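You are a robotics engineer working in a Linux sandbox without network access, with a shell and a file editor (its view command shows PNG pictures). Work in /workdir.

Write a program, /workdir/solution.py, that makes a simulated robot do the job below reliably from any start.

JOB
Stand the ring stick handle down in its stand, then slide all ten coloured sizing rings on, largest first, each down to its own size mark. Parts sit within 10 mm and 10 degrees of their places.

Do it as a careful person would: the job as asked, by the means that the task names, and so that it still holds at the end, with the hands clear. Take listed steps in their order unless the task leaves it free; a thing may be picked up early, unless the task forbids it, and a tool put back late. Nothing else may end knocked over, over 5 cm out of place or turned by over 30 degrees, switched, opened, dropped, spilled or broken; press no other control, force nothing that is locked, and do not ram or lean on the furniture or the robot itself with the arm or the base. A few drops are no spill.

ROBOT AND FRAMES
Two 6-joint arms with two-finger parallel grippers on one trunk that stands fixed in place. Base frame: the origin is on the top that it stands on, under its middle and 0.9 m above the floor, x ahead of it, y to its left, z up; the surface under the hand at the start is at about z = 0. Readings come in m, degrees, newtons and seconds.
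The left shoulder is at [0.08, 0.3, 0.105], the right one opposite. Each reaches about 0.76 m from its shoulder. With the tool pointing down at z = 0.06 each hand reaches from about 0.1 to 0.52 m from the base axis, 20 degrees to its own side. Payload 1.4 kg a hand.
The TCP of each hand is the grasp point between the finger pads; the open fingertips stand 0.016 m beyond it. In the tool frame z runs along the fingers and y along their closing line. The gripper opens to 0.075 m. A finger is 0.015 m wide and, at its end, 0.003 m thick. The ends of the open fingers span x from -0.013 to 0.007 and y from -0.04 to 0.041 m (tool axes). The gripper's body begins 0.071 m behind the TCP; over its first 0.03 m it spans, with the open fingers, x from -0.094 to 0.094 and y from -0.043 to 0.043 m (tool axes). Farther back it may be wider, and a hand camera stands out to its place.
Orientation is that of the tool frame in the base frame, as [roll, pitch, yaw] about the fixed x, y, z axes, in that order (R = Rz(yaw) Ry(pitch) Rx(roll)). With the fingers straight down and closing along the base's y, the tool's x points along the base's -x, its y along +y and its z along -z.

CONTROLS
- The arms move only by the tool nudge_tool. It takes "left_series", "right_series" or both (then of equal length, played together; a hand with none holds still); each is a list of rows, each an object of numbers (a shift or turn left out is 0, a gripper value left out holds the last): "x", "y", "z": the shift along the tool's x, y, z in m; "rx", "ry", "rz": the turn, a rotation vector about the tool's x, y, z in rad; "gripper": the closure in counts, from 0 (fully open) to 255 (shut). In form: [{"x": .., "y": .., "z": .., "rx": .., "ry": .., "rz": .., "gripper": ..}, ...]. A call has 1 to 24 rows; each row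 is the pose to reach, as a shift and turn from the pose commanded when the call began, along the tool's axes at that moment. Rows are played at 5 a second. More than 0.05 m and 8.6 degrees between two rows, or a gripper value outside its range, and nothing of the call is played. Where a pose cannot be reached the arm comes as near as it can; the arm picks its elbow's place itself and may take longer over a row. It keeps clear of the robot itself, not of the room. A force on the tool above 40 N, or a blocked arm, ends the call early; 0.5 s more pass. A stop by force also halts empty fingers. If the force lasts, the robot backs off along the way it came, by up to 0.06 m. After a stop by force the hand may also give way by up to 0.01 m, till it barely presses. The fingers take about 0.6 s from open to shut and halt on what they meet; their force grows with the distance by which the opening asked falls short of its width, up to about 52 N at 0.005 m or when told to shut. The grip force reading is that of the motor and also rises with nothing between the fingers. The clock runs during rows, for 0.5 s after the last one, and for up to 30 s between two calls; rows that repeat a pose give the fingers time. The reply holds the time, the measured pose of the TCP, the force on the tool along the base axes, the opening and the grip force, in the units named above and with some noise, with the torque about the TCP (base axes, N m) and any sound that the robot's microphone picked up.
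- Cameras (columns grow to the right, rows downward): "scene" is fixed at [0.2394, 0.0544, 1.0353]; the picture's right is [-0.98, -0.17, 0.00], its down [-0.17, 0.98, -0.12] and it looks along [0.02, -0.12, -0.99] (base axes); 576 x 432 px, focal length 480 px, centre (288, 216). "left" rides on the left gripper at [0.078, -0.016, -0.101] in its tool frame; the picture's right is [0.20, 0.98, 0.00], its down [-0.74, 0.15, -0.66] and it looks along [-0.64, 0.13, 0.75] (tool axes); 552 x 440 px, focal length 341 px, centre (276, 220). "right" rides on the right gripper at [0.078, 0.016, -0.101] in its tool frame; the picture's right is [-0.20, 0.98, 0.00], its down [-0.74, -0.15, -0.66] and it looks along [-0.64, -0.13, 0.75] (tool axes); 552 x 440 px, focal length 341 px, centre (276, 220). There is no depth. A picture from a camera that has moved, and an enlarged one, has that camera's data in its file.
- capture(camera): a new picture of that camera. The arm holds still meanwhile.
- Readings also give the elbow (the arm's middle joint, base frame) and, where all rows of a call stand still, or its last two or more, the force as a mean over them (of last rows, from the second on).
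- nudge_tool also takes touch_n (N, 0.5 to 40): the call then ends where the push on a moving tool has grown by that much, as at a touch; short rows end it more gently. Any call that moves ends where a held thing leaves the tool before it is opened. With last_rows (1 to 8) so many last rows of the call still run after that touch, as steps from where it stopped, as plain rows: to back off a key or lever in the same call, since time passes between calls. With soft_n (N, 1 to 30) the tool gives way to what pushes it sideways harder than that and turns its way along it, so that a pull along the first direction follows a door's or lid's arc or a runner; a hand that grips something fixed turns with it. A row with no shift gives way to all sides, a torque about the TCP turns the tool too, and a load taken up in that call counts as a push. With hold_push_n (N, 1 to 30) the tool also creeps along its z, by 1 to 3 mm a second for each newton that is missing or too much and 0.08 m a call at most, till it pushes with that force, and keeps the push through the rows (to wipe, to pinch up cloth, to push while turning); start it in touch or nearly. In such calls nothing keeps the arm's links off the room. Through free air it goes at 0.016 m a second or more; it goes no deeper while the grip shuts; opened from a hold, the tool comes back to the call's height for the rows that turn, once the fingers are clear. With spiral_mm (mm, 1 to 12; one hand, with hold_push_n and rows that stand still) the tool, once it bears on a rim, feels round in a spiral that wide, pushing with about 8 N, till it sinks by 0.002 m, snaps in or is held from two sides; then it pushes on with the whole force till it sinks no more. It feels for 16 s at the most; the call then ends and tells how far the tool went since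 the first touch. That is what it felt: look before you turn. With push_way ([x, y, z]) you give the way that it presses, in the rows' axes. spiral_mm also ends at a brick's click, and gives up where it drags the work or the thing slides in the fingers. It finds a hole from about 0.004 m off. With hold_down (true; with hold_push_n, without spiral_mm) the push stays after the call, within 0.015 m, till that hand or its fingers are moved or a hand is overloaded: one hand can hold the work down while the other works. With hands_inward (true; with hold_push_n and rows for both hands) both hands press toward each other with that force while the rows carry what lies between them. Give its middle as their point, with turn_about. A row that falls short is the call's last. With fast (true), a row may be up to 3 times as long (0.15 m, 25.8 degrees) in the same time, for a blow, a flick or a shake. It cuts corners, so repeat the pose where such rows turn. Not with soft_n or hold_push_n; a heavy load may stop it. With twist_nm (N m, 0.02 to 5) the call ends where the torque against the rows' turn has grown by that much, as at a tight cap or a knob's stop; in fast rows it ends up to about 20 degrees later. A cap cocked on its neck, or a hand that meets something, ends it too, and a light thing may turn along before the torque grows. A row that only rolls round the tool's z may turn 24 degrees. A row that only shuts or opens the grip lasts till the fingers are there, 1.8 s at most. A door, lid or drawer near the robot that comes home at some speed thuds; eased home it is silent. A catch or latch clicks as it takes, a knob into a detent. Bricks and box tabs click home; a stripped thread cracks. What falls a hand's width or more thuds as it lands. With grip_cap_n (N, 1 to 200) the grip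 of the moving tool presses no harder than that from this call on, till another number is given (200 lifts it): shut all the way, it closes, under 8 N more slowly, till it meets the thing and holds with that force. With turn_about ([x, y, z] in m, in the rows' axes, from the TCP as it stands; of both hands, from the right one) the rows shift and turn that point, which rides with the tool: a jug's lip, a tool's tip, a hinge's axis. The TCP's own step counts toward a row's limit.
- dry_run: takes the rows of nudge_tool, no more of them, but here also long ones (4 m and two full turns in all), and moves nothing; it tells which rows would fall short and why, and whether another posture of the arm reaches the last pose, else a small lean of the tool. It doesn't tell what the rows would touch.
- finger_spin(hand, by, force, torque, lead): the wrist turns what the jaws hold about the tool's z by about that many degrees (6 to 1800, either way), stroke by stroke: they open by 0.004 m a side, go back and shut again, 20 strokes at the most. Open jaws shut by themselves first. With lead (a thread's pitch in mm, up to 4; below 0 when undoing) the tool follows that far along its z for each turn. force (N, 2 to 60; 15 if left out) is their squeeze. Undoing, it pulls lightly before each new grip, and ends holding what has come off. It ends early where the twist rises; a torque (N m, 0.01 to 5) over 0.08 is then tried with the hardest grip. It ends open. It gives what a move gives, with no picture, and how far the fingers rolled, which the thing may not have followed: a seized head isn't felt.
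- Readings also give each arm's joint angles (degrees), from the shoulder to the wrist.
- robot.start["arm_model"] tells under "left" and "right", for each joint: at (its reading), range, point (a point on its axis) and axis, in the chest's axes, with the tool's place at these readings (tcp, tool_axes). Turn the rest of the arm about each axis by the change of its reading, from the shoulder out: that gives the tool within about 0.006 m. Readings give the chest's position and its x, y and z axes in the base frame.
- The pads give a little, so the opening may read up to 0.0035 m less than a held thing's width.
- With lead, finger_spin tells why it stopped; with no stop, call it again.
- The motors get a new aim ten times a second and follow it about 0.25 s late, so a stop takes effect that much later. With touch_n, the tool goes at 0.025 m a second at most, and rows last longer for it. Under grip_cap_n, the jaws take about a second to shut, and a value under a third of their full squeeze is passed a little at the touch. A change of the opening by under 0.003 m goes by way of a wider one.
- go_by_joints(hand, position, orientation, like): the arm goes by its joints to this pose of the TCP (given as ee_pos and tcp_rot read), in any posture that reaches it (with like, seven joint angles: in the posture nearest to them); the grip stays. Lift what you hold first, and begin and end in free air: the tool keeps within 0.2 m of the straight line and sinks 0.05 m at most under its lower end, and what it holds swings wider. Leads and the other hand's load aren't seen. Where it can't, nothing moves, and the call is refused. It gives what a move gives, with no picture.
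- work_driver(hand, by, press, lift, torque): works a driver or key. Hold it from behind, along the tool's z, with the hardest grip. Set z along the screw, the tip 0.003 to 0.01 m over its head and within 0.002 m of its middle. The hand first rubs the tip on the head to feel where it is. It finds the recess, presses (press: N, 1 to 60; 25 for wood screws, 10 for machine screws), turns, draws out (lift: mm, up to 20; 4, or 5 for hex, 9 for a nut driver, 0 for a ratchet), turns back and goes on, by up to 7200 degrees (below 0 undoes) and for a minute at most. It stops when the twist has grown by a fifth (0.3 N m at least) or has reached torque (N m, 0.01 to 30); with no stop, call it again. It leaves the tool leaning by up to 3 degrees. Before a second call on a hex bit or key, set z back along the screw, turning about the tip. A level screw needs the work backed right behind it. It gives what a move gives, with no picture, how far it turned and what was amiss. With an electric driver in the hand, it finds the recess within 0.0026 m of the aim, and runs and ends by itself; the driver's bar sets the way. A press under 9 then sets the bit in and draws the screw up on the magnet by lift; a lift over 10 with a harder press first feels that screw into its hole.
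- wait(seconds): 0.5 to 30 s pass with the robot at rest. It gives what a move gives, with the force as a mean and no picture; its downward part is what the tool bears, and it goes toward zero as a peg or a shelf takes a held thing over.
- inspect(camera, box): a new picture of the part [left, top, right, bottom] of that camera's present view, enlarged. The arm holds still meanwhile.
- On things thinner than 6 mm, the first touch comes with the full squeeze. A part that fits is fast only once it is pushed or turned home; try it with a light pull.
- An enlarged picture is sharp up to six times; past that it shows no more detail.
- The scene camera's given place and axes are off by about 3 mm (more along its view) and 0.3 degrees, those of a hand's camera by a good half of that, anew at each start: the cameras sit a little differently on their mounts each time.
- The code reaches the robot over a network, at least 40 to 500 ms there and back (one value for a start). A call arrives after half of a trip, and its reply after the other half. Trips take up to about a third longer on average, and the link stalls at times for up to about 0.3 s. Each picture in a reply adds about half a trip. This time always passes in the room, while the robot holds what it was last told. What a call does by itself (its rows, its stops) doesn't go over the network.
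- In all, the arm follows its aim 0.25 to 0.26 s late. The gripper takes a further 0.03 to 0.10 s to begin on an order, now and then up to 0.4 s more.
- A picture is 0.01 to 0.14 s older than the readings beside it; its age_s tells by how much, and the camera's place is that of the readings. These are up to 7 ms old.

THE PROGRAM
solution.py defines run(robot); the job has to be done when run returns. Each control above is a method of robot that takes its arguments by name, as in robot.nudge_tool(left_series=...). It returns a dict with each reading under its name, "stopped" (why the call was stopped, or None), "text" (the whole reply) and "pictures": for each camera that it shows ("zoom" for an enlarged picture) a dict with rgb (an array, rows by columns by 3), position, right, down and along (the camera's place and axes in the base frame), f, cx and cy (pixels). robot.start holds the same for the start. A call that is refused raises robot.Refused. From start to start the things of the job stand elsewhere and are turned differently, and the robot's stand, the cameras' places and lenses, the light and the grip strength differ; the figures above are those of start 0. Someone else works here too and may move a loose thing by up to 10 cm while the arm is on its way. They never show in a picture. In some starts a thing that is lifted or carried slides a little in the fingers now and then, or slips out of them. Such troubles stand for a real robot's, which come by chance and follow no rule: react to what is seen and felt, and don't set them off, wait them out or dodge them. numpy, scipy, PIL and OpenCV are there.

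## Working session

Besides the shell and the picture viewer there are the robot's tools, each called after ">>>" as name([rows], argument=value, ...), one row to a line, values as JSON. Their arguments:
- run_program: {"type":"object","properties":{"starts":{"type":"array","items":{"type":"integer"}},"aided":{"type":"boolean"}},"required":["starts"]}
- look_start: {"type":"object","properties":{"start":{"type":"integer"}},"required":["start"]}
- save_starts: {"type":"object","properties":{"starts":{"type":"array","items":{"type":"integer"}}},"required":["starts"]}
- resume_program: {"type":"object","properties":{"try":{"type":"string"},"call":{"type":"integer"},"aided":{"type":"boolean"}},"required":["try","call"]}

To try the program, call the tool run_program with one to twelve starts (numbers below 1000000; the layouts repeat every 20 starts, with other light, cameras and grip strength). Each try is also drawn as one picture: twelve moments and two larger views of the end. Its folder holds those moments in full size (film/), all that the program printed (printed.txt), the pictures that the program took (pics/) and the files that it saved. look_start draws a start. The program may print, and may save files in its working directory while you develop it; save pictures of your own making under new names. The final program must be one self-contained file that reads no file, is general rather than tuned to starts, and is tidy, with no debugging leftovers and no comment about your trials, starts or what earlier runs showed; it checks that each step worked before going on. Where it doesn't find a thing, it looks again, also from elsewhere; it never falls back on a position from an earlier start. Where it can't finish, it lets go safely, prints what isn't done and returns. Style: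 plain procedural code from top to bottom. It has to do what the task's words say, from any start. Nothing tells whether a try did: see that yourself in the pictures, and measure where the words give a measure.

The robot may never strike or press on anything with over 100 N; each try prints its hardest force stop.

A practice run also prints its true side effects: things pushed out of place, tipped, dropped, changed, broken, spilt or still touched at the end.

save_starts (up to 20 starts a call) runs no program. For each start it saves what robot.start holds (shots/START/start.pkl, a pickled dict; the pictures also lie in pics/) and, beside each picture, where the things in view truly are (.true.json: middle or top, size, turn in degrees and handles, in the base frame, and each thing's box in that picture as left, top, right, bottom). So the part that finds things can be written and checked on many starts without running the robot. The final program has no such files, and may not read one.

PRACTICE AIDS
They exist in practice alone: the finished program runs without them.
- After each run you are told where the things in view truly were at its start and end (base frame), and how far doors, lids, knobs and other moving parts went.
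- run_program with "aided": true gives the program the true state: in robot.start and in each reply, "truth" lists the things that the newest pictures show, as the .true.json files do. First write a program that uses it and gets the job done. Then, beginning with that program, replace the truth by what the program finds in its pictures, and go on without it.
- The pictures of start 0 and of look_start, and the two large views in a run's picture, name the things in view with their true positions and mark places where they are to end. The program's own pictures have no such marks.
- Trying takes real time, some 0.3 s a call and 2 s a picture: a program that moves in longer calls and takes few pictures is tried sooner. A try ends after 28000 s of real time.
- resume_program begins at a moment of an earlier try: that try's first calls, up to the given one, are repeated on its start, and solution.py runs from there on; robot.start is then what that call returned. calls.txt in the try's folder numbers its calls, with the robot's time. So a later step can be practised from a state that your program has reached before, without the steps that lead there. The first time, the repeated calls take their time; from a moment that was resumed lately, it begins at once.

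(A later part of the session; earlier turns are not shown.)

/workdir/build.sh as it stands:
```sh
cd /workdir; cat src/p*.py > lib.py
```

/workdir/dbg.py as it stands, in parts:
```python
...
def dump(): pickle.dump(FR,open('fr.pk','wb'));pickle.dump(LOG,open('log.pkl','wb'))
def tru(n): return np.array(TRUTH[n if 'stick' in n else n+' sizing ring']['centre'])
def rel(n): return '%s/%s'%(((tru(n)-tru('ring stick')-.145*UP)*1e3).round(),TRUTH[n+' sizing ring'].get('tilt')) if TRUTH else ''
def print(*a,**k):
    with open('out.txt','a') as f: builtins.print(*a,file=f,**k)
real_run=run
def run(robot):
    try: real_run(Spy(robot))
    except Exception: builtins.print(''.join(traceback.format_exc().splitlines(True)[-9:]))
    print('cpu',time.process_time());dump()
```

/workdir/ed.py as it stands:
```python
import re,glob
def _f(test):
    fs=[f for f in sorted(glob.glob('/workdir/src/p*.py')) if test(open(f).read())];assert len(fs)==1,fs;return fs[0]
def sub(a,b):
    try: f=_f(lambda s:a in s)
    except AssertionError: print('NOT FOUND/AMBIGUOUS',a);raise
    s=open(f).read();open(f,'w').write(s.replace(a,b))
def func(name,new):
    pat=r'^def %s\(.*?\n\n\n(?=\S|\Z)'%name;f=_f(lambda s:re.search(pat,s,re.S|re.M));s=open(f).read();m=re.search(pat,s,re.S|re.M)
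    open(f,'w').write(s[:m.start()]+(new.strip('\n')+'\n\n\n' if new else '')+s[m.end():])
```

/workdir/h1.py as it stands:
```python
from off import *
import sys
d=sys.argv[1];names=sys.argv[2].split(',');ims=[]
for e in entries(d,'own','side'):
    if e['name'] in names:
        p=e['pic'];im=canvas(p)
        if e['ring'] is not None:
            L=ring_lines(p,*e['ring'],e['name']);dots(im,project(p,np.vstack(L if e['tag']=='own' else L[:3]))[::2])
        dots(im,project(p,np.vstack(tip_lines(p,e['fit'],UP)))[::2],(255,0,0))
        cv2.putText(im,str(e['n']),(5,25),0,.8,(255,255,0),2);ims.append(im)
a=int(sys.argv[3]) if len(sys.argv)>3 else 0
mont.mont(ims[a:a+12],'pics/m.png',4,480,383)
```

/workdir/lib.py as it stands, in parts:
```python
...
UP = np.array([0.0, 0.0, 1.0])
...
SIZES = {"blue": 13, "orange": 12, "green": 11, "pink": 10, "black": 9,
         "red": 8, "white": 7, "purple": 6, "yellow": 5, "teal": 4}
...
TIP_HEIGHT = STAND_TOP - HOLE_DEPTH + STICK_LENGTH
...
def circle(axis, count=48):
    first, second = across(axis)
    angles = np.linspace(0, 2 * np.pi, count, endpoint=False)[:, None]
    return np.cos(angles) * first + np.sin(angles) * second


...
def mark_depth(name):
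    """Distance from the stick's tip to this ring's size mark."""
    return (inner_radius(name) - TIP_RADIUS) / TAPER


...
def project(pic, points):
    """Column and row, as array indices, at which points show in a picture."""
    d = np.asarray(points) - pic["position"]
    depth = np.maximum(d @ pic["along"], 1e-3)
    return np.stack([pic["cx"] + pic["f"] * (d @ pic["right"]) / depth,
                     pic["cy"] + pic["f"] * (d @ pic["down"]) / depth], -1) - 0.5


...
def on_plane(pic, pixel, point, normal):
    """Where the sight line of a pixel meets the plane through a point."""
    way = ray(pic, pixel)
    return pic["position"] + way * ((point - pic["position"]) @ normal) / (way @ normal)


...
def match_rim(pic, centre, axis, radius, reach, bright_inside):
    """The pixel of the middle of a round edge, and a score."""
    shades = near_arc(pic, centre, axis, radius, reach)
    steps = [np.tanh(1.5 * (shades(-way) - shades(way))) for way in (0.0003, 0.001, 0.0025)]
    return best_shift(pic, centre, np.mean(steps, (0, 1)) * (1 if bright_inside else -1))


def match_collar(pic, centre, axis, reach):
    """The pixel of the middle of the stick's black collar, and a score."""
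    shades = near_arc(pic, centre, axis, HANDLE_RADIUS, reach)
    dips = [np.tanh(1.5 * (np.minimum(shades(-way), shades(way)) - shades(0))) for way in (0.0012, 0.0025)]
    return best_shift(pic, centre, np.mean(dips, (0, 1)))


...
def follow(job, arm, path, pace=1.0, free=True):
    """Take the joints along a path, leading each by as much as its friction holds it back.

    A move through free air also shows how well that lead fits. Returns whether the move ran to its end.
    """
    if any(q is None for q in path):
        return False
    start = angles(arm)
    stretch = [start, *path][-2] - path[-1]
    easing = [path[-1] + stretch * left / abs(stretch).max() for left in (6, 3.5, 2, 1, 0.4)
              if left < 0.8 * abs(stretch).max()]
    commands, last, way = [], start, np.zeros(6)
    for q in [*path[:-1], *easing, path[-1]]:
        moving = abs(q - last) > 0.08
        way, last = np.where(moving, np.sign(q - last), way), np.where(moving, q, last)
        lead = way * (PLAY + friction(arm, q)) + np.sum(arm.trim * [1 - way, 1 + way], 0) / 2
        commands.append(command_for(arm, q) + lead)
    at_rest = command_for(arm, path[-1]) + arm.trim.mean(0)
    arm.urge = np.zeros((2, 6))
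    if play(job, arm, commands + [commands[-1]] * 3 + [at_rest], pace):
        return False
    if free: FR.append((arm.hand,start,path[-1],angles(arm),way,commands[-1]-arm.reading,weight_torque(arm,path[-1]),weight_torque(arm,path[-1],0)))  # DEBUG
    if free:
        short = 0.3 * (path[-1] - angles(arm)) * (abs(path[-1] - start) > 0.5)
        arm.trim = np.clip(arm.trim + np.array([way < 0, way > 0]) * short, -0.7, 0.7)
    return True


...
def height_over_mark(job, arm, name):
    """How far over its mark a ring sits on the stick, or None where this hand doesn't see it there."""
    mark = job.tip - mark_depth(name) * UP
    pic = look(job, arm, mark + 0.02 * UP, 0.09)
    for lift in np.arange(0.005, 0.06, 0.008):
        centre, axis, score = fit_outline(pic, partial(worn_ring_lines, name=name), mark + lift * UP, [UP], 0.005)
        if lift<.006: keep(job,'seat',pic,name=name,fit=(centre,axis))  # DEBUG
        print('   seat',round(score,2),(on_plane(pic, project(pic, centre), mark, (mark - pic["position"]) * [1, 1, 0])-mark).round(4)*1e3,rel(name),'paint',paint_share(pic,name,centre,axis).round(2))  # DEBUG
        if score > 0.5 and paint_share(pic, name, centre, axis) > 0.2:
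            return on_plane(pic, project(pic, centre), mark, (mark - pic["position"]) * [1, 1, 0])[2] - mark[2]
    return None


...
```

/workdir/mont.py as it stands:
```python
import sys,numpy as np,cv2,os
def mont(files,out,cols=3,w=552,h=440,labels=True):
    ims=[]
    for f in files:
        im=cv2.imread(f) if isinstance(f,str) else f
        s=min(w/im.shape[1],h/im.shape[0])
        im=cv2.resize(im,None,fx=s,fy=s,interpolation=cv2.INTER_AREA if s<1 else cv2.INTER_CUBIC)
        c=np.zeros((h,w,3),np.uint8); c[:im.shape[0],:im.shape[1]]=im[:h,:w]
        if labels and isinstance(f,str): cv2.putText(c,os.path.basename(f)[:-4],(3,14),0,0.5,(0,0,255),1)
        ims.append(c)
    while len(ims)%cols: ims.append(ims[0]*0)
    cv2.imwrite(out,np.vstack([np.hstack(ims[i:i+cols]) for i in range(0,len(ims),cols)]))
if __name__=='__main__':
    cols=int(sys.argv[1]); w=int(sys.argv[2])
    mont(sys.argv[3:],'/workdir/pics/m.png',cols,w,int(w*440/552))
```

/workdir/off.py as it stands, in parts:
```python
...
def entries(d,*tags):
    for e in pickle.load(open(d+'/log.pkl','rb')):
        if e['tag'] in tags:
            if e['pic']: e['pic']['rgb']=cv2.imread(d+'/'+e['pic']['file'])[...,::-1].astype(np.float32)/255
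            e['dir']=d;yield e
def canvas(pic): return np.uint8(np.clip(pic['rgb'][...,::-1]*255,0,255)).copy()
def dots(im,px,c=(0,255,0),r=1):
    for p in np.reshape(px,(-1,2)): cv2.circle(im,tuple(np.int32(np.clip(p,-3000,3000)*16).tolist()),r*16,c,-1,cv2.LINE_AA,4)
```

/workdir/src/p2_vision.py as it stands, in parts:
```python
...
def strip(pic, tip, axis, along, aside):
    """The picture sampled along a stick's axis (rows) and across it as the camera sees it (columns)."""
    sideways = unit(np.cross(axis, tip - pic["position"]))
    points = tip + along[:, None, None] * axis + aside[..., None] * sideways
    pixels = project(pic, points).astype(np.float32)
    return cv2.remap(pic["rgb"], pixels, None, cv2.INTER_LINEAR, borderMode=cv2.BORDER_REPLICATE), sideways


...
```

```bash
cd /workdir; cat > h6.py <<'E'
from off import *
import lib,sys
ims=[]
for d in sys.argv[1:]:
  for e in list(entries(d,'handle'))[1:4:2]:
    pic,end,way=e['pic'],e['end'],e['way'];R=np.arange(.0105,.0131,.0005);c=[]
    for r in R: lib.HANDLE_RADIUS=r;c.append(match_collar(pic,end-.07*way,way,.006)[1])
    print(np.round(c,2),np.round([match_rim(pic,end,way,r,.006,True)[1] for r in R],2),np.round([match_rim(pic,e['stand'],UP,r+.003,.008,False)[1] for r in R],2))
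    im=canvas(pic)
    for cen,ax,r,b in((end,way,.0125,True),(e['stand'],UP,.014,False)):
        p=on_plane(pic,match_rim(pic,cen,ax,r,.008,b)[0],cen,ax);dots(im,project(pic,p+r*circle(ax)),(0,255,0) if b else (0,0,255))
    ims.append(im)
mont.mont(ims,'pics/m.png',2,690,550)
E
OMP_NUM_THREADS=1 python3 h6.py runs/018_start3 runs/018_start26
```

```text
[0.44 0.44 0.47 0.46 0.44 0.39] [0.73 0.73 0.71 0.68 0.65 0.62] [0.59 0.57 0.56 0.54 0.53 0.51]
[0.45 0.44 0.45 0.46 0.43 0.38] [0.71 0.7  0.69 0.66 0.63 0.6 ] [0.57 0.55 0.53 0.52 0.49 0.48]
[0.56 0.55 0.57 0.57 0.49 0.44] [0.69 0.66 0.62 0.6  0.58 0.56] [0.54 0.52 0.5  0.48 0.47 0.45]
[0.56 0.56 0.56 0.56 0.49 0.44] [0.73 0.7  0.66 0.63 0.62 0.59] [0.64 0.63 0.61 0.59 0.57 0.55]
```

View /workdir/pics/m.png

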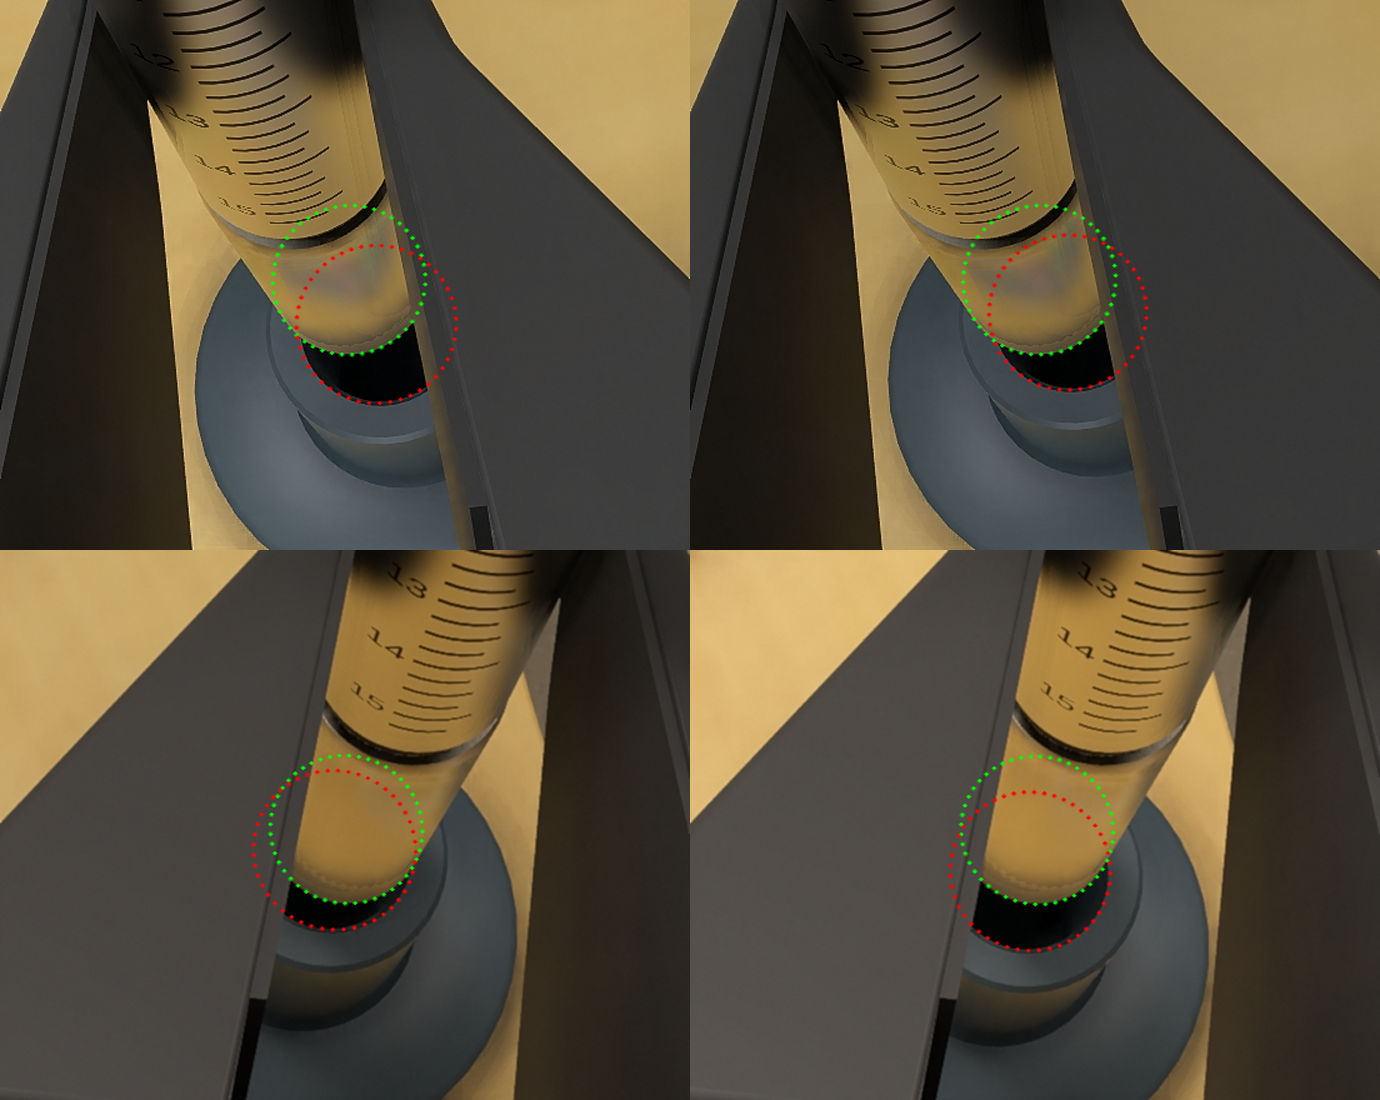

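```bash
cd /workdir; python3 - <<'E'
from ed import *
sub("if score > 0.5 and paint_share","if score > 0.54 and paint_share")
E
sed -i 's/^    if free: FR.append.*$//' src/p3_motion.py; python3 - <<'E'
s=open('/workdir/src/p3_motion.py').read().replace("        return False\n\n    if free:","        return False\n    if free:");open('/workdir/src/p3_motion.py','w').write(s)
s=open('/workdir/dbg.py').read()
s=s.replace("def print(*a,**k):\n","def print(*a,**k):\n    if str(a[0]).startswith(('Not done','The ')): builtins.print(*a)\n")
s=s.replace("    print('cpu',time.process_time());dump()","""    print('cpu',time.process_time());dump()
    if TRUTH: print('END',[round((tru(n)[2]-TIP_HEIGHT+mark_depth(n))*1e3) if n+' sizing ring' in TRUTH else None for n in SIZES])""")
open('/workdir/dbg.py','w').write(s)
E
cat > und.py <<'E'
import ast,builtins,sys,symtable
src=open(sys.argv[1]).read();top=symtable.symtable(src,'x','exec');G={s.get_name() for s in top.get_symbols() if s.is_assigned() or s.is_imported()};used=set(s.get_name() for s in top.get_symbols() if s.is_referenced())
def go(t):
    for s in t.get_symbols():
        if s.is_global() and s.is_referenced():
            used.add(s.get_name())
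            if s.get_name() not in G and not hasattr(builtins,s.get_name()): print('undefined',t.get_name(),s.get_name())
    for c in t.get_children(): go(c)
go(top);print('unused',G-used)
E
sh build.sh; cat lib.py dbg.py > solution.py; python3 und.py solution.py
```

```text
unused {'GRIP2'}
```

>>> run_program(starts=[3,22,34,7], aided=true)

```text
start 3: the program ran to its end; ended at 1204 s after 526 calls; force stops 0; side effects: none; picture: runs/019_start3/film.png
truly, at the start (base frame, m): ring stick stand middle [0.296, 0.023, 0.03], turned -167.0 degrees; ring stick middle [0.437, -0.136, 0.01], turned 90.0 degrees; black sizing ring middle [0.424, -0.024, 0.004], turned -4.0 degrees; blue sizing ring middle [0.269, 0.206, 0.004], turned 33.0 degrees; purple sizing ring middle [0.407, 0.054, 0.004], turned -176.0 degrees; green sizing ring middle [0.281, 0.126, 0.004], turned -23.0 degrees; white sizing ring middle [0.254, -0.082, 0.004], turned -146.0 degrees; orange sizing ring middle [0.497, -0.022, 0.004], turned -93.0 degrees; yellow sizing ring middle [0.209, -0.062, 0.01], turned 34.0 degrees; red sizing ring middle [0.35, -0.296, 0.004], turned -165.0 degrees; pink sizing ring middle [0.215, -0.387, 0.01], turned -104.0 degrees; brass wire spool middle [0.452, 0.27, 0.011], turned -90.0 degrees; wrapped bead ring middle [0.405, 0.387, 0.004], turned -90.0 degrees; wire tail middle [0.431, 0.378, 0.0], turned -90.0 degrees; brass wire middle [0.525, -0.28, 0.001]; steel bench block middle [0.28, 0.4, 0.01], turned -82.0 degrees
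truly, at the end (base frame, m): ring stick stand middle [0.297, 0.021, 0.03], turned -174.0 degrees; ring stick middle [0.297, 0.021, 0.157], turned -106.0 degrees; black sizing ring middle [0.297, 0.021, 0.18], turned 6.0 degrees; blue sizing ring middle [0.297, 0.021, 0.125], turned 6.0 degrees; purple sizing ring middle [0.297, 0.021, 0.224], turned 176.0 degrees; green sizing ring middle [0.297, 0.021, 0.155], turned -37.0 degrees; teal sizing ring middle [0.297, 0.021, 0.249], turned -143.0 degrees; white sizing ring middle [0.297, 0.021, 0.21], turned -124.0 degrees; orange sizing ring middle [0.297, 0.021, 0.139], turned -84.0 degrees; yellow sizing ring middle [0.297, 0.021, 0.235], turned 36.0 degrees; red sizing ring middle [0.297, 0.021, 0.194], turned -114.0 degrees; pink sizing ring middle [0.297, 0.021, 0.167], turned 6.0 degrees; rawhide mallet middle [0.213, 0.591, 0.019], turned 86.0 degrees; ring size board middle [0.215, -0.333, 0.003], turned -107.0 degrees; steel bench block middle [0.28, 0.4, 0.01], turned -82.0 degrees; bench brush middle [0.291, -0.712, 0.008], turned 5.0 degrees
truly, parts that move: chain-nose pliers handle turns from 34 (shut) to 0 (open) degrees: 34 at the start, 34 to 34 on the way, 34 at the end; green ring box lid turns from 0 (shut) to 95 (open) degrees: -0 at the start, -0 to -0 on the way, -0 at the end; wire nippers handle turns from 20 (shut) to 0 (open) degrees: 20 at the start, 20 to 20 on the way, 20 at the end

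start 22: the program ran to its end; ended at 1164 s after 613 calls; force stops 0; side effects: none; picture: runs/019_start22/film.png
truly, at the start (base frame, m): ring stick stand middle [0.354, 0.066, 0.03], turned 84.0 degrees; ring stick middle [0.487, -0.336, 0.01], turned 90.0 degrees; black sizing ring middle [0.204, -0.04, 0.01], turned 132.0 degrees; blue sizing ring middle [0.399, -0.109, 0.004], turned 125.0 degrees; purple sizing ring middle [0.321, -0.283, 0.004], turned -50.0 degrees; green sizing ring middle [0.478, -0.233, 0.004], turned -65.0 degrees; teal sizing ring middle [0.425, -0.158, 0.004], turned 74.0 degrees; white sizing ring middle [0.423, -0.668, 0.004], turned 141.0 degrees; orange sizing ring middle [0.509, -0.435, 0.004], turned 31.0 degrees; yellow sizing ring middle [0.251, -0.229, 0.009], turned 36.0 degrees; red sizing ring middle [0.417, -0.51, 0.004], turned -41.0 degrees; pink sizing ring middle [0.416, -0.282, 0.004], turned 121.0 degrees; green ring box lid middle [0.42, 0.34, 0.032], turned to -0.0 degrees (shut 0.0, open 95.0); ring box middle [0.42, 0.34, 0.012], turned -90.0 degrees; steel bench block middle [0.33, 0.2, 0.01], turned -82.0 degrees; wrapped bead ring middle [0.455, 0.187, 0.004], turned -90.0 degrees
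truly, at the end (base frame, m): ring stick stand middle [0.354, 0.066, 0.03], turned 84.0 degrees; ring stick middle [0.354, 0.066, 0.157], turned 15.0 degrees; black sizing ring middle [0.354, 0.066, 0.18], turned 158.0 degrees; blue sizing ring middle [0.354, 0.066, 0.126], turned 128.0 degrees; purple sizing ring middle [0.354, 0.066, 0.221], turned -22.0 degrees; green sizing ring middle [0.354, 0.066, 0.152], turned -22.0 degrees; teal sizing ring middle [0.354, 0.066, 0.249], turned 98.0 degrees; white sizing ring middle [0.354, 0.066, 0.206], turned -112.0 degrees; orange sizing ring middle [0.354, 0.066, 0.139], turned 98.0 degrees; yellow sizing ring middle [0.354, 0.066, 0.237], turned 65.0 degrees; red sizing ring middle [0.354, 0.066, 0.193], turned 38.0 degrees; pink sizing ring middle [0.354, 0.066, 0.166], turned 172.0 degrees; ring size board middle [0.226, -0.465, 0.003], turned -90.0 degrees; rawhide mallet middle [0.263, 0.391, 0.019], turned 86.0 degrees; green ring box lid middle [0.42, 0.34, 0.032], turned to -0.0 degrees (shut 0.0, open 95.0)
truly, parts that move: green ring box lid turns from 0 (shut) to 95 (open) degrees: -0 at the start, -0 to -0 on the way, -0 at the end; wire nippers handle turns from 20 (shut) to 0 (open) degrees: 20 at the start, 20 to 20 on the way, 20 at the end; chain-nose pliers handle turns from 34 (shut) to 0 (open) degrees: 34 at the start, 34 to 34 on the way, 34 at the end

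start 34: the program ran to its end; ended at 2423 s after 1192 calls; force stops 0; side effects: none; picture: runs/019_start34/film.png
truly, at the start (base frame, m): ring stick stand middle [0.474, 0.045, 0.03], turned -95.0 degrees; ring stick middle [0.487, -0.036, 0.01], turned 90.0 degrees; black sizing ring middle [0.234, -0.015, 0.004], turned 137.0 degrees; blue sizing ring middle [0.445, 0.187, 0.004], turned 50.0 degrees; purple sizing ring middle [0.36, 0.166, 0.004], turned 97.0 degrees; green sizing ring middle [0.266, -0.114, 0.009], turned 136.0 degrees; teal sizing ring middle [0.346, 0.038, 0.004], turned 59.0 degrees; white sizing ring middle [0.297, 0.013, 0.004], turned -62.0 degrees; orange sizing ring middle [0.444, -0.11, 0.004], turned 170.0 degrees; yellow sizing ring middle [0.398, -0.174, 0.004], turned 147.0 degrees; red sizing ring middle [0.351, -0.088, 0.004], turned 114.0 degrees; pink sizing ring middle [0.232, -0.254, 0.01], turned -32.0 degrees; brass wire spool middle [0.502, 0.37, 0.011], turned -90.0 degrees; wire nippers handle middle [0.555, 0.276, 0.007], turned to 20.0 degrees (shut 20.0, open 0.0); ring size board middle [0.24, -0.216, 0.003], turned -81.0 degrees; wire nippers middle [0.575, 0.245, 0.007], turned -142.0 degrees
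truly, at the end (base frame, m): ring stick stand middle [0.474, 0.045, 0.03], turned -95.0 degrees; ring stick middle [0.474, 0.045, 0.157], turned -68.0 degrees; black sizing ring middle [0.474, 0.045, 0.18], turned 164.0 degrees; blue sizing ring middle [0.474, 0.045, 0.126], turned 44.0 degrees; purple sizing ring middle [0.474, 0.045, 0.221], turned 89.0 degrees; green sizing ring middle [0.474, 0.045, 0.153], turned 74.0 degrees; teal sizing ring middle [0.346, 0.038, 0.004], turned 59.0 degrees; white sizing ring middle [0.474, 0.045, 0.208], turned -46.0 degrees; orange sizing ring middle [0.474, 0.045, 0.138], turned -166.0 degrees; yellow sizing ring middle [0.398, -0.174, 0.004], turned 147.0 degrees; red sizing ring middle [0.474, 0.045, 0.193], turned 134.0 degrees; pink sizing ring middle [0.474, 0.045, 0.166], turned 14.0 degrees; steel bench block middle [0.33, 0.5, 0.01], turned -82.0 degrees; rawhide mallet middle [0.263, 0.691, 0.019], turned 86.0 degrees; ring size board middle [0.24, -0.216, 0.003], turned -81.0 degrees; polishing cloth middle [0.344, -0.756, 0.009], its own corners [[0.28, -0.706, 0.005], [0.277, -0.788, 0.001], [0.425, -0.821, 0.001], [0.388, -0.671, 0.001]], 67% lying open
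truly, parts that move: wire nippers handle turns from 20 (shut) to 0 (open) degrees: 20 at the start, 20 to 20 on the way, 20 at the end; chain-nose pliers handle turns from 34 (shut) to 0 (open) degrees: 34 at the start, 34 to 34 on the way, 34 at the end; green ring box lid turns from 0 (shut) to 95 (open) degrees: -0 at the start, -0 to -0 on the way, -0 at the end
Not done: these rings are not at their marks: purple, yellow, teal

start 7: the program ran to its end; ended at 1583 s after 823 calls; force stops 0; side effects: none; picture: runs/019_start7/film.png
truly, at the start (base frame, m): ring stick stand middle [0.347, 0.084, 0.03], turned -137.0 degrees; ring stick middle [0.437, -0.086, 0.01], turned 90.0 degrees; black sizing ring middle [0.152, 0.222, 0.01], turned 81.0 degrees; blue sizing ring middle [0.356, 0.2, 0.004], turned -87.0 degrees; purple sizing ring middle [0.379, -0.011, 0.004], turned 15.0 degrees; green sizing ring middle [0.335, 0.31, 0.004], turned -21.0 degrees; teal sizing ring middle [0.318, -0.031, 0.004], turned 157.0 degrees; white sizing ring middle [0.294, 0.176, 0.004], turned -171.0 degrees; orange sizing ring middle [0.268, -0.14, 0.004], turned 118.0 degrees; yellow sizing ring middle [0.349, -0.194, 0.004], turned -83.0 degrees; red sizing ring middle [0.36, -0.284, 0.004], turned -45.0 degrees; pink sizing ring middle [0.248, -0.357, 0.004], turned -118.0 degrees; brass wire spool middle [0.452, 0.32, 0.011], turned -90.0 degrees; wire nippers handle middle [0.505, 0.226, 0.007], turned to 20.0 degrees (shut 20.0, open 0.0); wrapped bead ring middle [0.405, 0.437, 0.004], turned -90.0 degrees; wire tail middle [0.431, 0.428, 0.0], turned -90.0 degrees
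truly, at the end (base frame, m): ring stick stand middle [0.347, 0.084, 0.03], turned -137.0 degrees; ring stick middle [0.347, 0.085, 0.157], turned 169.0 degrees; black sizing ring middle [0.347, 0.084, 0.181], turned 27.0 degrees; blue sizing ring middle [0.347, 0.084, 0.126], turned -108.0 degrees; purple sizing ring middle [0.347, 0.084, 0.223], turned 29.0 degrees; green sizing ring middle [0.347, 0.085, 0.153], turned -48.0 degrees; teal sizing ring middle [0.347, 0.085, 0.251], turned 171.0 degrees; white sizing ring middle [0.347, 0.084, 0.207], turned -168.0 degrees; orange sizing ring middle [0.347, 0.085, 0.139], turned 147.0 degrees; yellow sizing ring middle [0.347, 0.085, 0.237], turned -54.0 degrees; red sizing ring middle [0.347, 0.084, 0.193], turned -18.0 degrees; pink sizing ring middle [0.347, 0.085, 0.166], turned -18.0 degrees; steel bench block middle [0.28, 0.45, 0.01], turned -82.0 degrees; rawhide mallet middle [0.213, 0.641, 0.019], turned 86.0 degrees; bench brush middle [0.291, -0.662, 0.008], turned 5.0 degrees; ring size board middle [0.176, -0.215, 0.003], turned -90.0 degrees
truly, parts that move: wire nippers handle turns from 20 (shut) to 0 (open) degrees: 20 at the start, 20 to 20 on the way, 20 at the end; chain-nose pliers handle turns from 34 (shut) to 0 (open) degrees: 34 at the start, 34 to 34 on the way, 34 at the end; green ring box lid turns from 0 (shut) to 95 (open) degrees: -0 at the start, -0 to -0 on the way, -0 at the end
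```

```bash
cd /workdir; cat > brief.sh <<'E'
# compact digest of a run's log
python3 - "$@" <<'P'
import sys,re
for d in sys.argv[1:]:
    o=[d]
    for l in open(d+'/out.txt'):
        w=l.split()
        if not w: continue
        k=w[0]
        if k=='==': o.append('\n '+w[1]+'@'+w[2]+w[3][0]+w[4]+('/'+w[5] if w[1]!='stick' else ''))
        elif k=='survey': o.append('SURVEY')
        elif k=='collar': o.append('c'+w[2])
        elif k=='handle': o.append('h')
        elif k=='sink': o.append('sink%d'%float(l.split(']')[0].split()[-1]))
        elif k=='hover': o.append('H'+w[2][1:])
        elif k=='width' and abs(float(w[1])+.001)>.003: o.append('MISS')
        elif k=='held' and float(w[1])<.5: o.append('held'+w[1])
        elif k=='sight':
            m=min(map(float,l.split('[')[1].split(']')[0].split()));o.append('s' if m>=.4 else 'S!')
        elif k=='tip' and w[1]=='score': o.append('T!')
        elif k=='tip' and float(w[1])<.6: o.append('TIP'+w[1])
        elif k=='on': o.append('on%d'%float(l.split(']')[0].split()[-1]))
        elif k=='low': o.append('low%d'%float(l.split(']')[0].split()[-1]))
        elif k=='seat': o.append('seat%.1f'%float(l.split(']')[0].split()[-1]) if float(w[1])>.54 and float(w[-1])>.2 else '.')
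        elif k in('STOPPED','SOUND','lay','set','Not','END','The','blob','edge'): o.append('<'+l.strip()[:110]+'>')
        elif k=='no': o.append('NOROUTE')
    print(re.sub(r'(?<=\b[hs]) (?=[hs] )','',' '.join(o)).replace('. .','..').replace('. .','..'))
P
E
sh brief.sh runs/019_start*
```

```text
runs/019_start22 SURVEY SURVEY 
 stick@122r32 c0.68 hhhh sink0 hh sink-1 hhh sink-13 sink-23 sink-36 sink-48 
 blue@177l45/3 NOROUTE 
 blue@178l40/5 H.75 ss on-9 low5 seat6.0 low5 seat5.3 
 orange@216r45/10 H.63 ss on-10 low7 seat4.0 
 green@248r45/10 H.7 sss on-11 low8 seat2.9 
 pink@286r45/10 H.68 sssss on-12 low8 seat3.6 
 black@329l45/8 H.79 sss on-10 low7 seat3.8 
 red@365r45/10 H.73 sss on-16 low10 seat2.5 
 white@408r45/10 H.64 sss on-12 low10 seat1.1 
 purple@447l45/0 H.76 sss on-12 low10 seat4.0 
 yellow@483l45/13 H.58 ssss S! held0.45 S! <set down [0.23  0.09  0.004] 0.9332918738250984> 
 yellow@530l45/0 H.7 sss on-12 low5 seat6.0 
 teal@570l45/2 H.78 ssss on-13 low5 seat4.7 <END [5, 4, 4, 4, 4, 4, 3, 5, 7, 6]>
runs/019_start3 SURVEY SURVEY 
 stick@123r32 c0.68 hhhh sink-15 sink-22 sink-34 sink-46 
 blue@156r45/0 H.73 ss on-10 low3 seat4.1 
 orange@192r45/0 H.7 ss on-11 low4 seat4.6 
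 green@226l45/0 H.75 ss on-13 low5 seat6.6 low5 seat6.6 
 pink@264r45/19 H.67 ss on-9 low5 seat6.5 low7 seat6.6 
 black@304r45/0 H.65 sss on-12 low2 seat3.4 
 red@344r45/0 H.74 ss on-10 low5 seat5.7 
 white@375l45/3 NOROUTE 
 white@376l40/3 H.67 ss on-9 low5 seat6.4 low5 seat6.7 
 purple@416l45/2 H.74 sss on-9 low5 seat6.3 low6 seat6.4 
 yellow@459r45/8 H.61 ss on-7 low5 seat5.5 
 teal@489r45/8 H.67 ss on-9 low7 seat8.3 low7 seat7.5 <END [4, 4, 7, 5, 4, 5, 7, 8, 5, 6]>
runs/019_start34 SURVEY SURVEY 
 stick@123l32 c0.69 hhhh sink-16 sink-23 sink-36 sink-48 
 blue@164l45/15 H.71 ss on-18 low4 seat4.3 
 orange@196l45/15 H.73 s on-15 low7 seat0.2 
 green@225l45/43 H.63 MISS SURVEY 
 green@258l45/33 H.63 ss on-12 low5 seat5.6 
 pink@289l45/23 H.65 ss on-9 low8 seat1.1 
 black@323l45/15 H.71 ss on-6 low9 seat2.6 
 red@359l45/15 H.75 ss on-12 low8 seat2.4 
 white@393l45/15 H.65 s on-13 low9 seat2.5 
 purple@421l45/15 H.73 ss on-15 low4 .............. SURVEY SURVEY 
 purple@524l45/35 H.51 SURVEY SURVEY 
 purple@605l45/35 H.35 SURVEY SURVEY 
 purple@684l45/35 H.54 MISS SURVEY SURVEY 
 purple@771l45/35 H.55 MISS SURVEY SURVEY 
 purple@858l45/35 H.54 MISS SURVEY SURVEY 
 purple@946l45/32 H.35 SURVEY SURVEY 
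 purple@1025l45/32 H.42 SURVEY SURVEY 
 purple@1104l45/35 H.45 SURVEY SURVEY 
 purple@1185l45/32 H.38 <Not done: these rings are not at their marks: purple, yellow, teal> <END [5, 3, 5, 4, 4, 4, 5, 5, -226, -239]>
runs/019_start7 SURVEY SURVEY 
 stick@123l32 c0.68 hhhhhhhhhhhhhhhhhhhhhhhhhhhhhhhhhhh <lay stick [ 0.471 -0.085  0.011] [1.    0.    0.029]> TIP0.16 TIP0.16 SURVEY 
 stick@304l32 c0.64 hhhh sink0 hhhh sink-1 hhhh sink-14 sink-24 sink-37 sink-49 
 blue@370l45/0 H.71 sssss on-12 low2 seat4.3 
 orange@416l45/0 H.63 ss on-10 low2 seat2.0 
 green@449l45/0 H.72 sss on-11 low3 seat4.1 
 pink@484r45/26 H.69 sss on-11 low9 seat3.8 
 black@518r45/33 H.7 <set down [0.2   0.3   0.004] 0.0> 
 black@538r45/15 H.63 ssss on-9 low5 seat6.5 low9 seat6.3 
 red@589l45/0 H.77 ssss on-7 low7 seat2.1 
 white@633l45/0 H.66 sss on-13 low6 seat3.3 
 purple@676r45/15 H.74 sssss on-15 low4 seat4.9 
 yellow@724l45/0 H.7 sss on-12 low5 seat6.3 low6 seat5.9 
 teal@773l45/0 H.74 sss on-10 low5 seat6.6 low5 seat6.6 <END [5, 4, 5, 4, 5, 4, 4, 7, 7, 8]>
```

```bash
cd /workdir; grep -v ' tap ' runs/019_start34/out.txt | awk '/== green 225/,/== green 258/' | cut -c1-150;  grep -v ' tap ' runs/019_start34/out.txt | awk '/== purple 421/,/== purple 605/' | tail -24| cut -c1-150; grep -v ' tap ' runs/019_start7/out.txt | awk '/== stick 123/,/== blue/' | grep -v sink | sed -n '1,14p;62,90p' | cut -c1-150; grep -v ' tap ' runs/019_start22/out.txt | awk '/== yellow 483/,/== yellow 530/' | cut -c1-150;  python3 h1.py runs/019_start22 yellow
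```

```text
== green 225 left 45 43 [ 65.  13. 119.  -1.  90.   0.] 51
   hover 229 0.63 [ 1.3 -3.3 -0.9] 25.0 paint 0.83
      line_up [2.4 0.6]
   touch [-2.5  1.  -3. ]
   width -0.0242
tip 0.93 [ 0.036 -0.053  0.   ]
ring green 0.68 [12.845  0.166 -3.434]
survey 258 2 {'green': 0.69, 'pink': 0.94, 'black': 0.74, 'red': 0.74, 'white': 0.96, 'purple': 0.81, 'yellow': 0.9, 'teal': 0.85, 'stand': 0.25, 'sti
== green 258 left 45 33 [ 75.  29.  91.  38. 131.  64.] 51
   seat 0.33 [-0.8 -1.4 15.4] [  0.   0. -81.]/1 paint 0.0
   seat 0.34 [-1.4 -2.7 20.6] [  0.   0. -81.]/1 paint 0.0
   seat 0.31 [-2.  -3.7 29.5] [  0.   0. -81.]/1 paint 0.0
   seat 0.33 [-1.  -1.9 39.3] [  0.   0. -81.]/1 paint 0.0
   seat 0.3 [-0.9 -1.8 42.2] [  0.   0. -81.]/1 paint 0.0
   seat 0.35 [-1.3 -2.5 57. ] [  0.   0. -81.]/1 paint 0.0
   seat 0.48 [-0.3 -0.6  8. ] [  0.   0. -81.]/1 paint 0.0
   seat 0.3 [-2.3 -4.4 12.3] [  0.   0. -81.]/1 paint 0.0
   seat 0.29 [-3.1 -5.9 17.8] [  0.   0. -81.]/1 paint 0.0
   seat 0.38 [-2.2 -4.2 25.8] [  0.   0. -81.]/1 paint 0.0
   seat 0.3 [-2.8 -5.3 34. ] [  0.   0. -81.]/1 paint 0.0
   seat 0.29 [-2.6 -4.9 41. ] [  0.   0. -81.]/1 paint 0.0
   seat 0.27 [ 0.5  1.  56. ] [  0.   0. -81.]/1 paint 0.0
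tip 0.93 [ 0.01  -0.007  0.   ]
ring purple 0.0 [-2.177  2.969  0.   ]
survey 470 2 {'purple': 0.25, 'yellow': 0.9, 'teal': 0.85, 'stand': 0.25, 'stick': 0.25}
survey 524 2 {'purple': 0.26, 'yellow': 0.9, 'teal': 0.85, 'stand': 0.25, 'stick': 0.25}
== purple 524 left 45 35 [ 25. -45. 157.  35.  49. -58.] 51
   hover 528 0.51 [ 5.  -4.   3.6] 2.0 paint 0.0
tip 0.93 [-0.    -0.003  0.   ]
ring purple 0.21 [ 5.589 11.538  0.   ]
survey 551 2 {'purple': 0.25, 'yellow': 0.9, 'teal': 0.85, 'stand': 0.25, 'stick': 0.25}
survey 605 2 {'purple': 0.29, 'yellow': 0.9, 'teal': 0.85, 'stand': 0.25, 'stick': 0.25}
== purple 605 left 45 35 [ 76. -45. 157.  35. 130.  57.] 51
== stick 123 left 32 [ 47.  59.  43.  55. 112.  42.] True
   collar 126 0.68 [-7.642  0.107 -0.   ]
      line_up [3.7 1.2]
   handle 135 [0.43 0.65 0.61] [0.2 0.9] [0.1 0.6] [-3.  -2.4  0. ] [0.083, 0.373] 0.086
   handle 137 [0.43 0.63 0.54] [ 0.  -0.1] [-0.   0.1] [-2.7 -2.5  0. ] [0.072, 0.363] 0.075
      line_up [3.6 1.  1.2 0.8 0.3]
   handle 142 [0.41 0.59 0.42] [-0.5  0.3] [0. 0.] [-2.8 -3.8  0. ] [0.073, 0.364] 0.076
      line_up [1.4 0.2]
   handle 144 [0.44 0.58 0.36] [ 0.5 -0.3] [0. 0.] [-2.8 -5.4  0. ] [0.073, 0.364] 0.076
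      line_up [1.8 0.8 0.8 0.7 0.6 0.6 0.1]
   handle 151 [0.42 0.55 0.29] [-0.3  0.1] [-0.  0.] [-2.2 -8.8  0. ] [0.073, 0.364] 0.076
   handle 153 [0.44 0.58 0.39] [ 0.  -0.1] [-0. -0.] [-4.  -3.7  0. ] [0.087, 0.378] 0.09
   handle 155 [0.42 0.62 0.51] [-0.4  0.3] [0. 0.] [-3.6 -3.9  0. ] [0.072, 0.363] 0.075
      line_up [2.7 2.5 1.7 0.6 0.7 0.4]
== stick 304 left 32 [ 46.  63.  36.  58. 112.  41.] True
   collar 307 0.64 [-7.024  0.886  0.   ]
      line_up [4.1 4.6 0.6]
   handle 317 [0.5  0.69 0.66] [ 0.5 -1.4] [ 0.3 -0.9] [0.8 3.5 0. ] [0.089, 0.38] 0.09
   handle 319 [0.43 0.7  0.66] [-0.1  0.1] [-0.1  0.1] [0.4 2.8 0. ] [0.077, 0.369] 0.079
      line_up [2.8 2.  1.2 0.4]
   handle 323 [0.43 0.72 0.66] [0.1 0. ] [0. 0.] [2.1 3.7 0. ] [0.077, 0.368] 0.078
      line_up [1.9 0.7 0.4]
   handle 326 [0.39 0.73 0.64] [ 0. -0.] [-0.1  0. ] [2.6 3.8 0. ] [0.076, 0.367] 0.077
      line_up [0.6]
   handle 331 [0.52 0.73 0.63] [0.2 1.3] [0.5 3.3] [2.  5.6 1.9] [0.091, 0.382] 0.092
   handle 333 [0.42 0.73 0.42] [-0.1 -0.1] [-0.1 -0.1] [1.3 4.2 1.9] [0.074, 0.365] 0.075
      line_up [1.3 1.7 0.5 0.6 0.3]
   handle 338 [0.43 0.75 0.66] [ 0. -0.] [-0.   0.1] [2.4 3.8 1.9] [0.076, 0.367] 0.078
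      line_up [0.9 0. ]
   handle 340 [0.43 0.75 0.62] [0.2 0.1] [-0.  0.] [2.4 4.  1.9] [0.076, 0.367] 0.078
      line_up [0.2]
   handle 345 [0.54 0.75 0.7 ] [0.  0.6] [0.2 1.8] [0.7 3.3 2. ] [0.089, 0.38] 0.09
   handle 347 [0.51 0.74 0.65] [-0.  0.] [ 0.  -0.1] [0.8 3.5 2. ] [0.075, 0.366] 0.077
      line_up [1.2 1.1 0.6 0.9 0.4]
   handle 352 [0.5  0.75 0.7 ] [ 0. -0.] [-0.1  0. ] [2.  4.3 2. ] [0.077, 0.368] 0.078
      line_up [1.1 2.3 0.9 0.9 0.7 0.1]
   handle 358 [0.48 0.75 0.66] [ 0. -0.] [0. 0.] [2.6 4.5 2. ] [0.076, 0.367] 0.077
      line_up [0.5]
tip 0.94 [-0.427 -0.729  0.   ]
tip 0.93 [-0.038 -0.02   0.   ]
ring blue 0.8 [-0.01  -0.036  0.   ]
== blue 370 left 45 0 [ 18. -17. 151.  -5.  90.   0.] 45
== yellow 483 left 45 13 [70. 35. 86. 10. 90.  0.] 45
   hover 487 0.58 [-0.3  0.9 -2. ] 26.0 paint 0.72
      line_up [0.6]
   touch [ 1.2 -0.4  3. ]
   width -0.0003
   held 0.5 [-0.6  0.7 -5.1] 18.0 paint 0.47
   sight 497 [0.76 0.45 0.73] [-3.6  3.4 20. ] true [-3.  2. 20.]/12 tip [ 2.1 -1.4 -0.8]
      line_up [6.1 1.5 1.1 0.3]
   held 0.52 [ 1.3 -0.6 -1.1] 12.1 paint 0.35
   sight 502 [0.63 0.48 0.73] [ 0.3 -3.5 19.7] true [ 0. -4. 20.]/12 tip [ 0.5  1.5 -0.1]
      line_up [2.9 1.7 0.3]
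   held 0.54 [ 1.  -0.2 -1.5] 0.7 paint 0.36
   sight 506 [0.64 0.45 0.73] [ 0.5 -0.3 17.4] true [ 0. -1. 17.]/12 tip [-0.3 -0.9  0.1]
      line_up [0.8 0.4 0.3]
   held 0.52 [ 0.4 -1.2 -1. ] 2.3 paint 0.43
   sight 510 [0.65 0.42 0.73] [-4.5  0.4 16.7] true [-1. -2. 16.]/13 tip [-0.   0.2 -0.5]
      line_up [4.5 0.2]
   held 0.53 [0.2 1.1 0.3] 0.4 paint 0.37
   sight 513 [0.7  0.34 0.73] [ 2.6  0.1 15.6] true [ 4. -2. 16.]/13 tip [-0.3 -0.8  0. ]
   held 0.45 [-1.7 -0.9 -3.5] 31.3 paint 0.37
   sight 517 [0.87 0.37 0.66] [ 1.5 -1.1 18.8] true [ 4. -3. 14.]/33 tip [-1.2 -0.2  0.6]
   set down [0.23  0.09  0.004] 0.9332918738250984
tip 0.95 [0.021 0.054 0.   ]
ring yellow 0.88 [0.441 1.697 0.   ]
== yellow 530 left 45 0 [ 51. -31. 159.   1.  90.   0.] 45
```

View /workdir/pics/m.png

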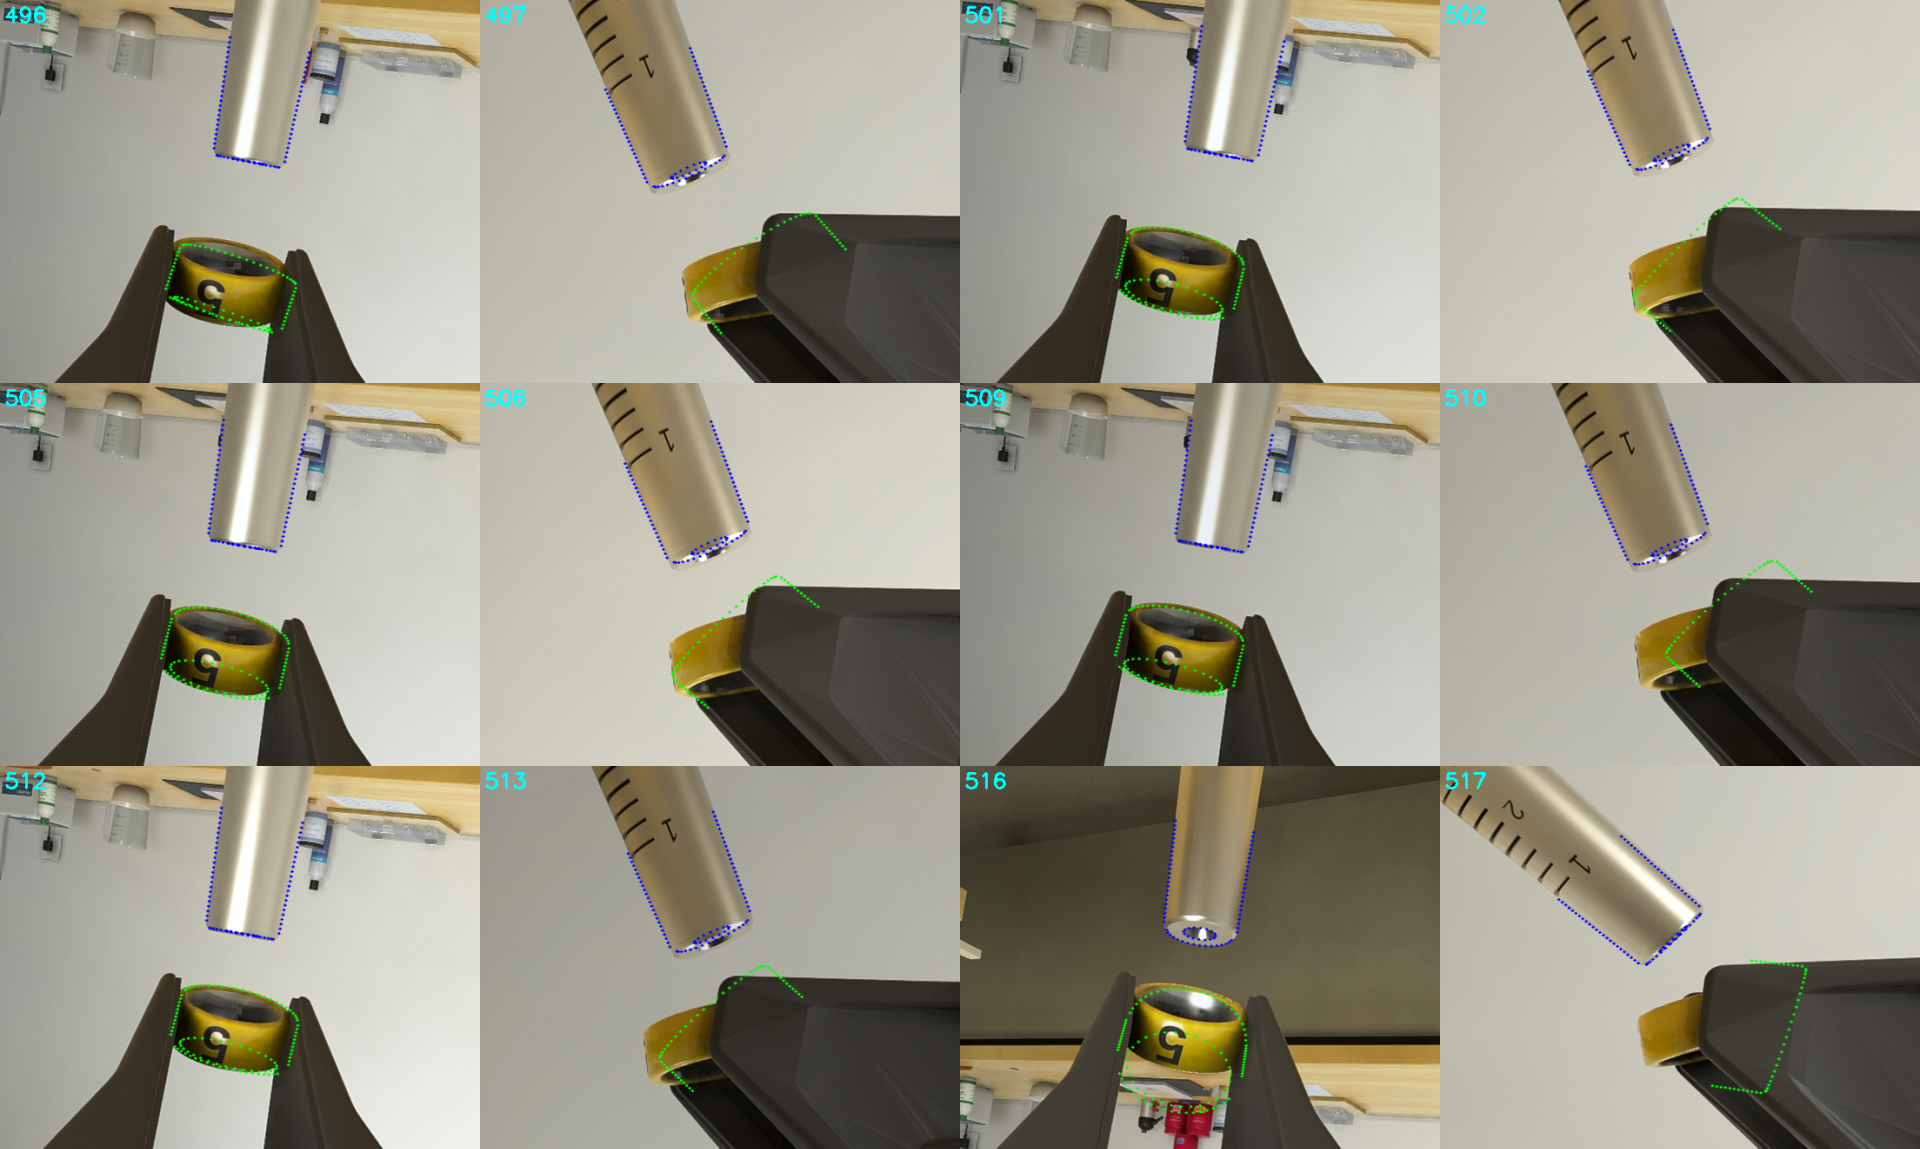

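```bash
cd /workdir; grep -A3 -m1 'low.*85.8' runs/019_start34/out.txt; cat > h7.py <<'E'
from off import *
ims=[]
for e in entries('runs/019_start34','seat','hover'):
    if e['name']=='purple' and (e['tag']=='seat' or e['n'] in (528,688,687,689)) or e['name']=='green' and e['n']<240:
        p=e['pic'];im=canvas(p);dots(im,project(p,np.vstack((worn_ring_lines if e['tag']=='seat' else ring_lines)(p,*e['fit'],e['name'])))[::2]);ims.append(im)
ims=ims[:5]
for e in entries('runs/019_start7','handle','collar'):
    if e['n'] in (126,151,326): ims.append(canvas(e['pic']))
mont.mont(ims,'pics/m.png',4,480,383)
E
python3 h7.py
```

```text
   low [ 2.  -0.3  4.8] 85.8 0.0196
   seat 0.53 [ 2.   3.8 -0.4] [  0.   0. -81.]/1 paint 0.51
   seat 0.33 [-0.8 -1.4 15.4] [  0.   0. -81.]/1 paint 0.0
   seat 0.34 [-1.4 -2.7 20.6] [  0.   0. -81.]/1 paint 0.0
```

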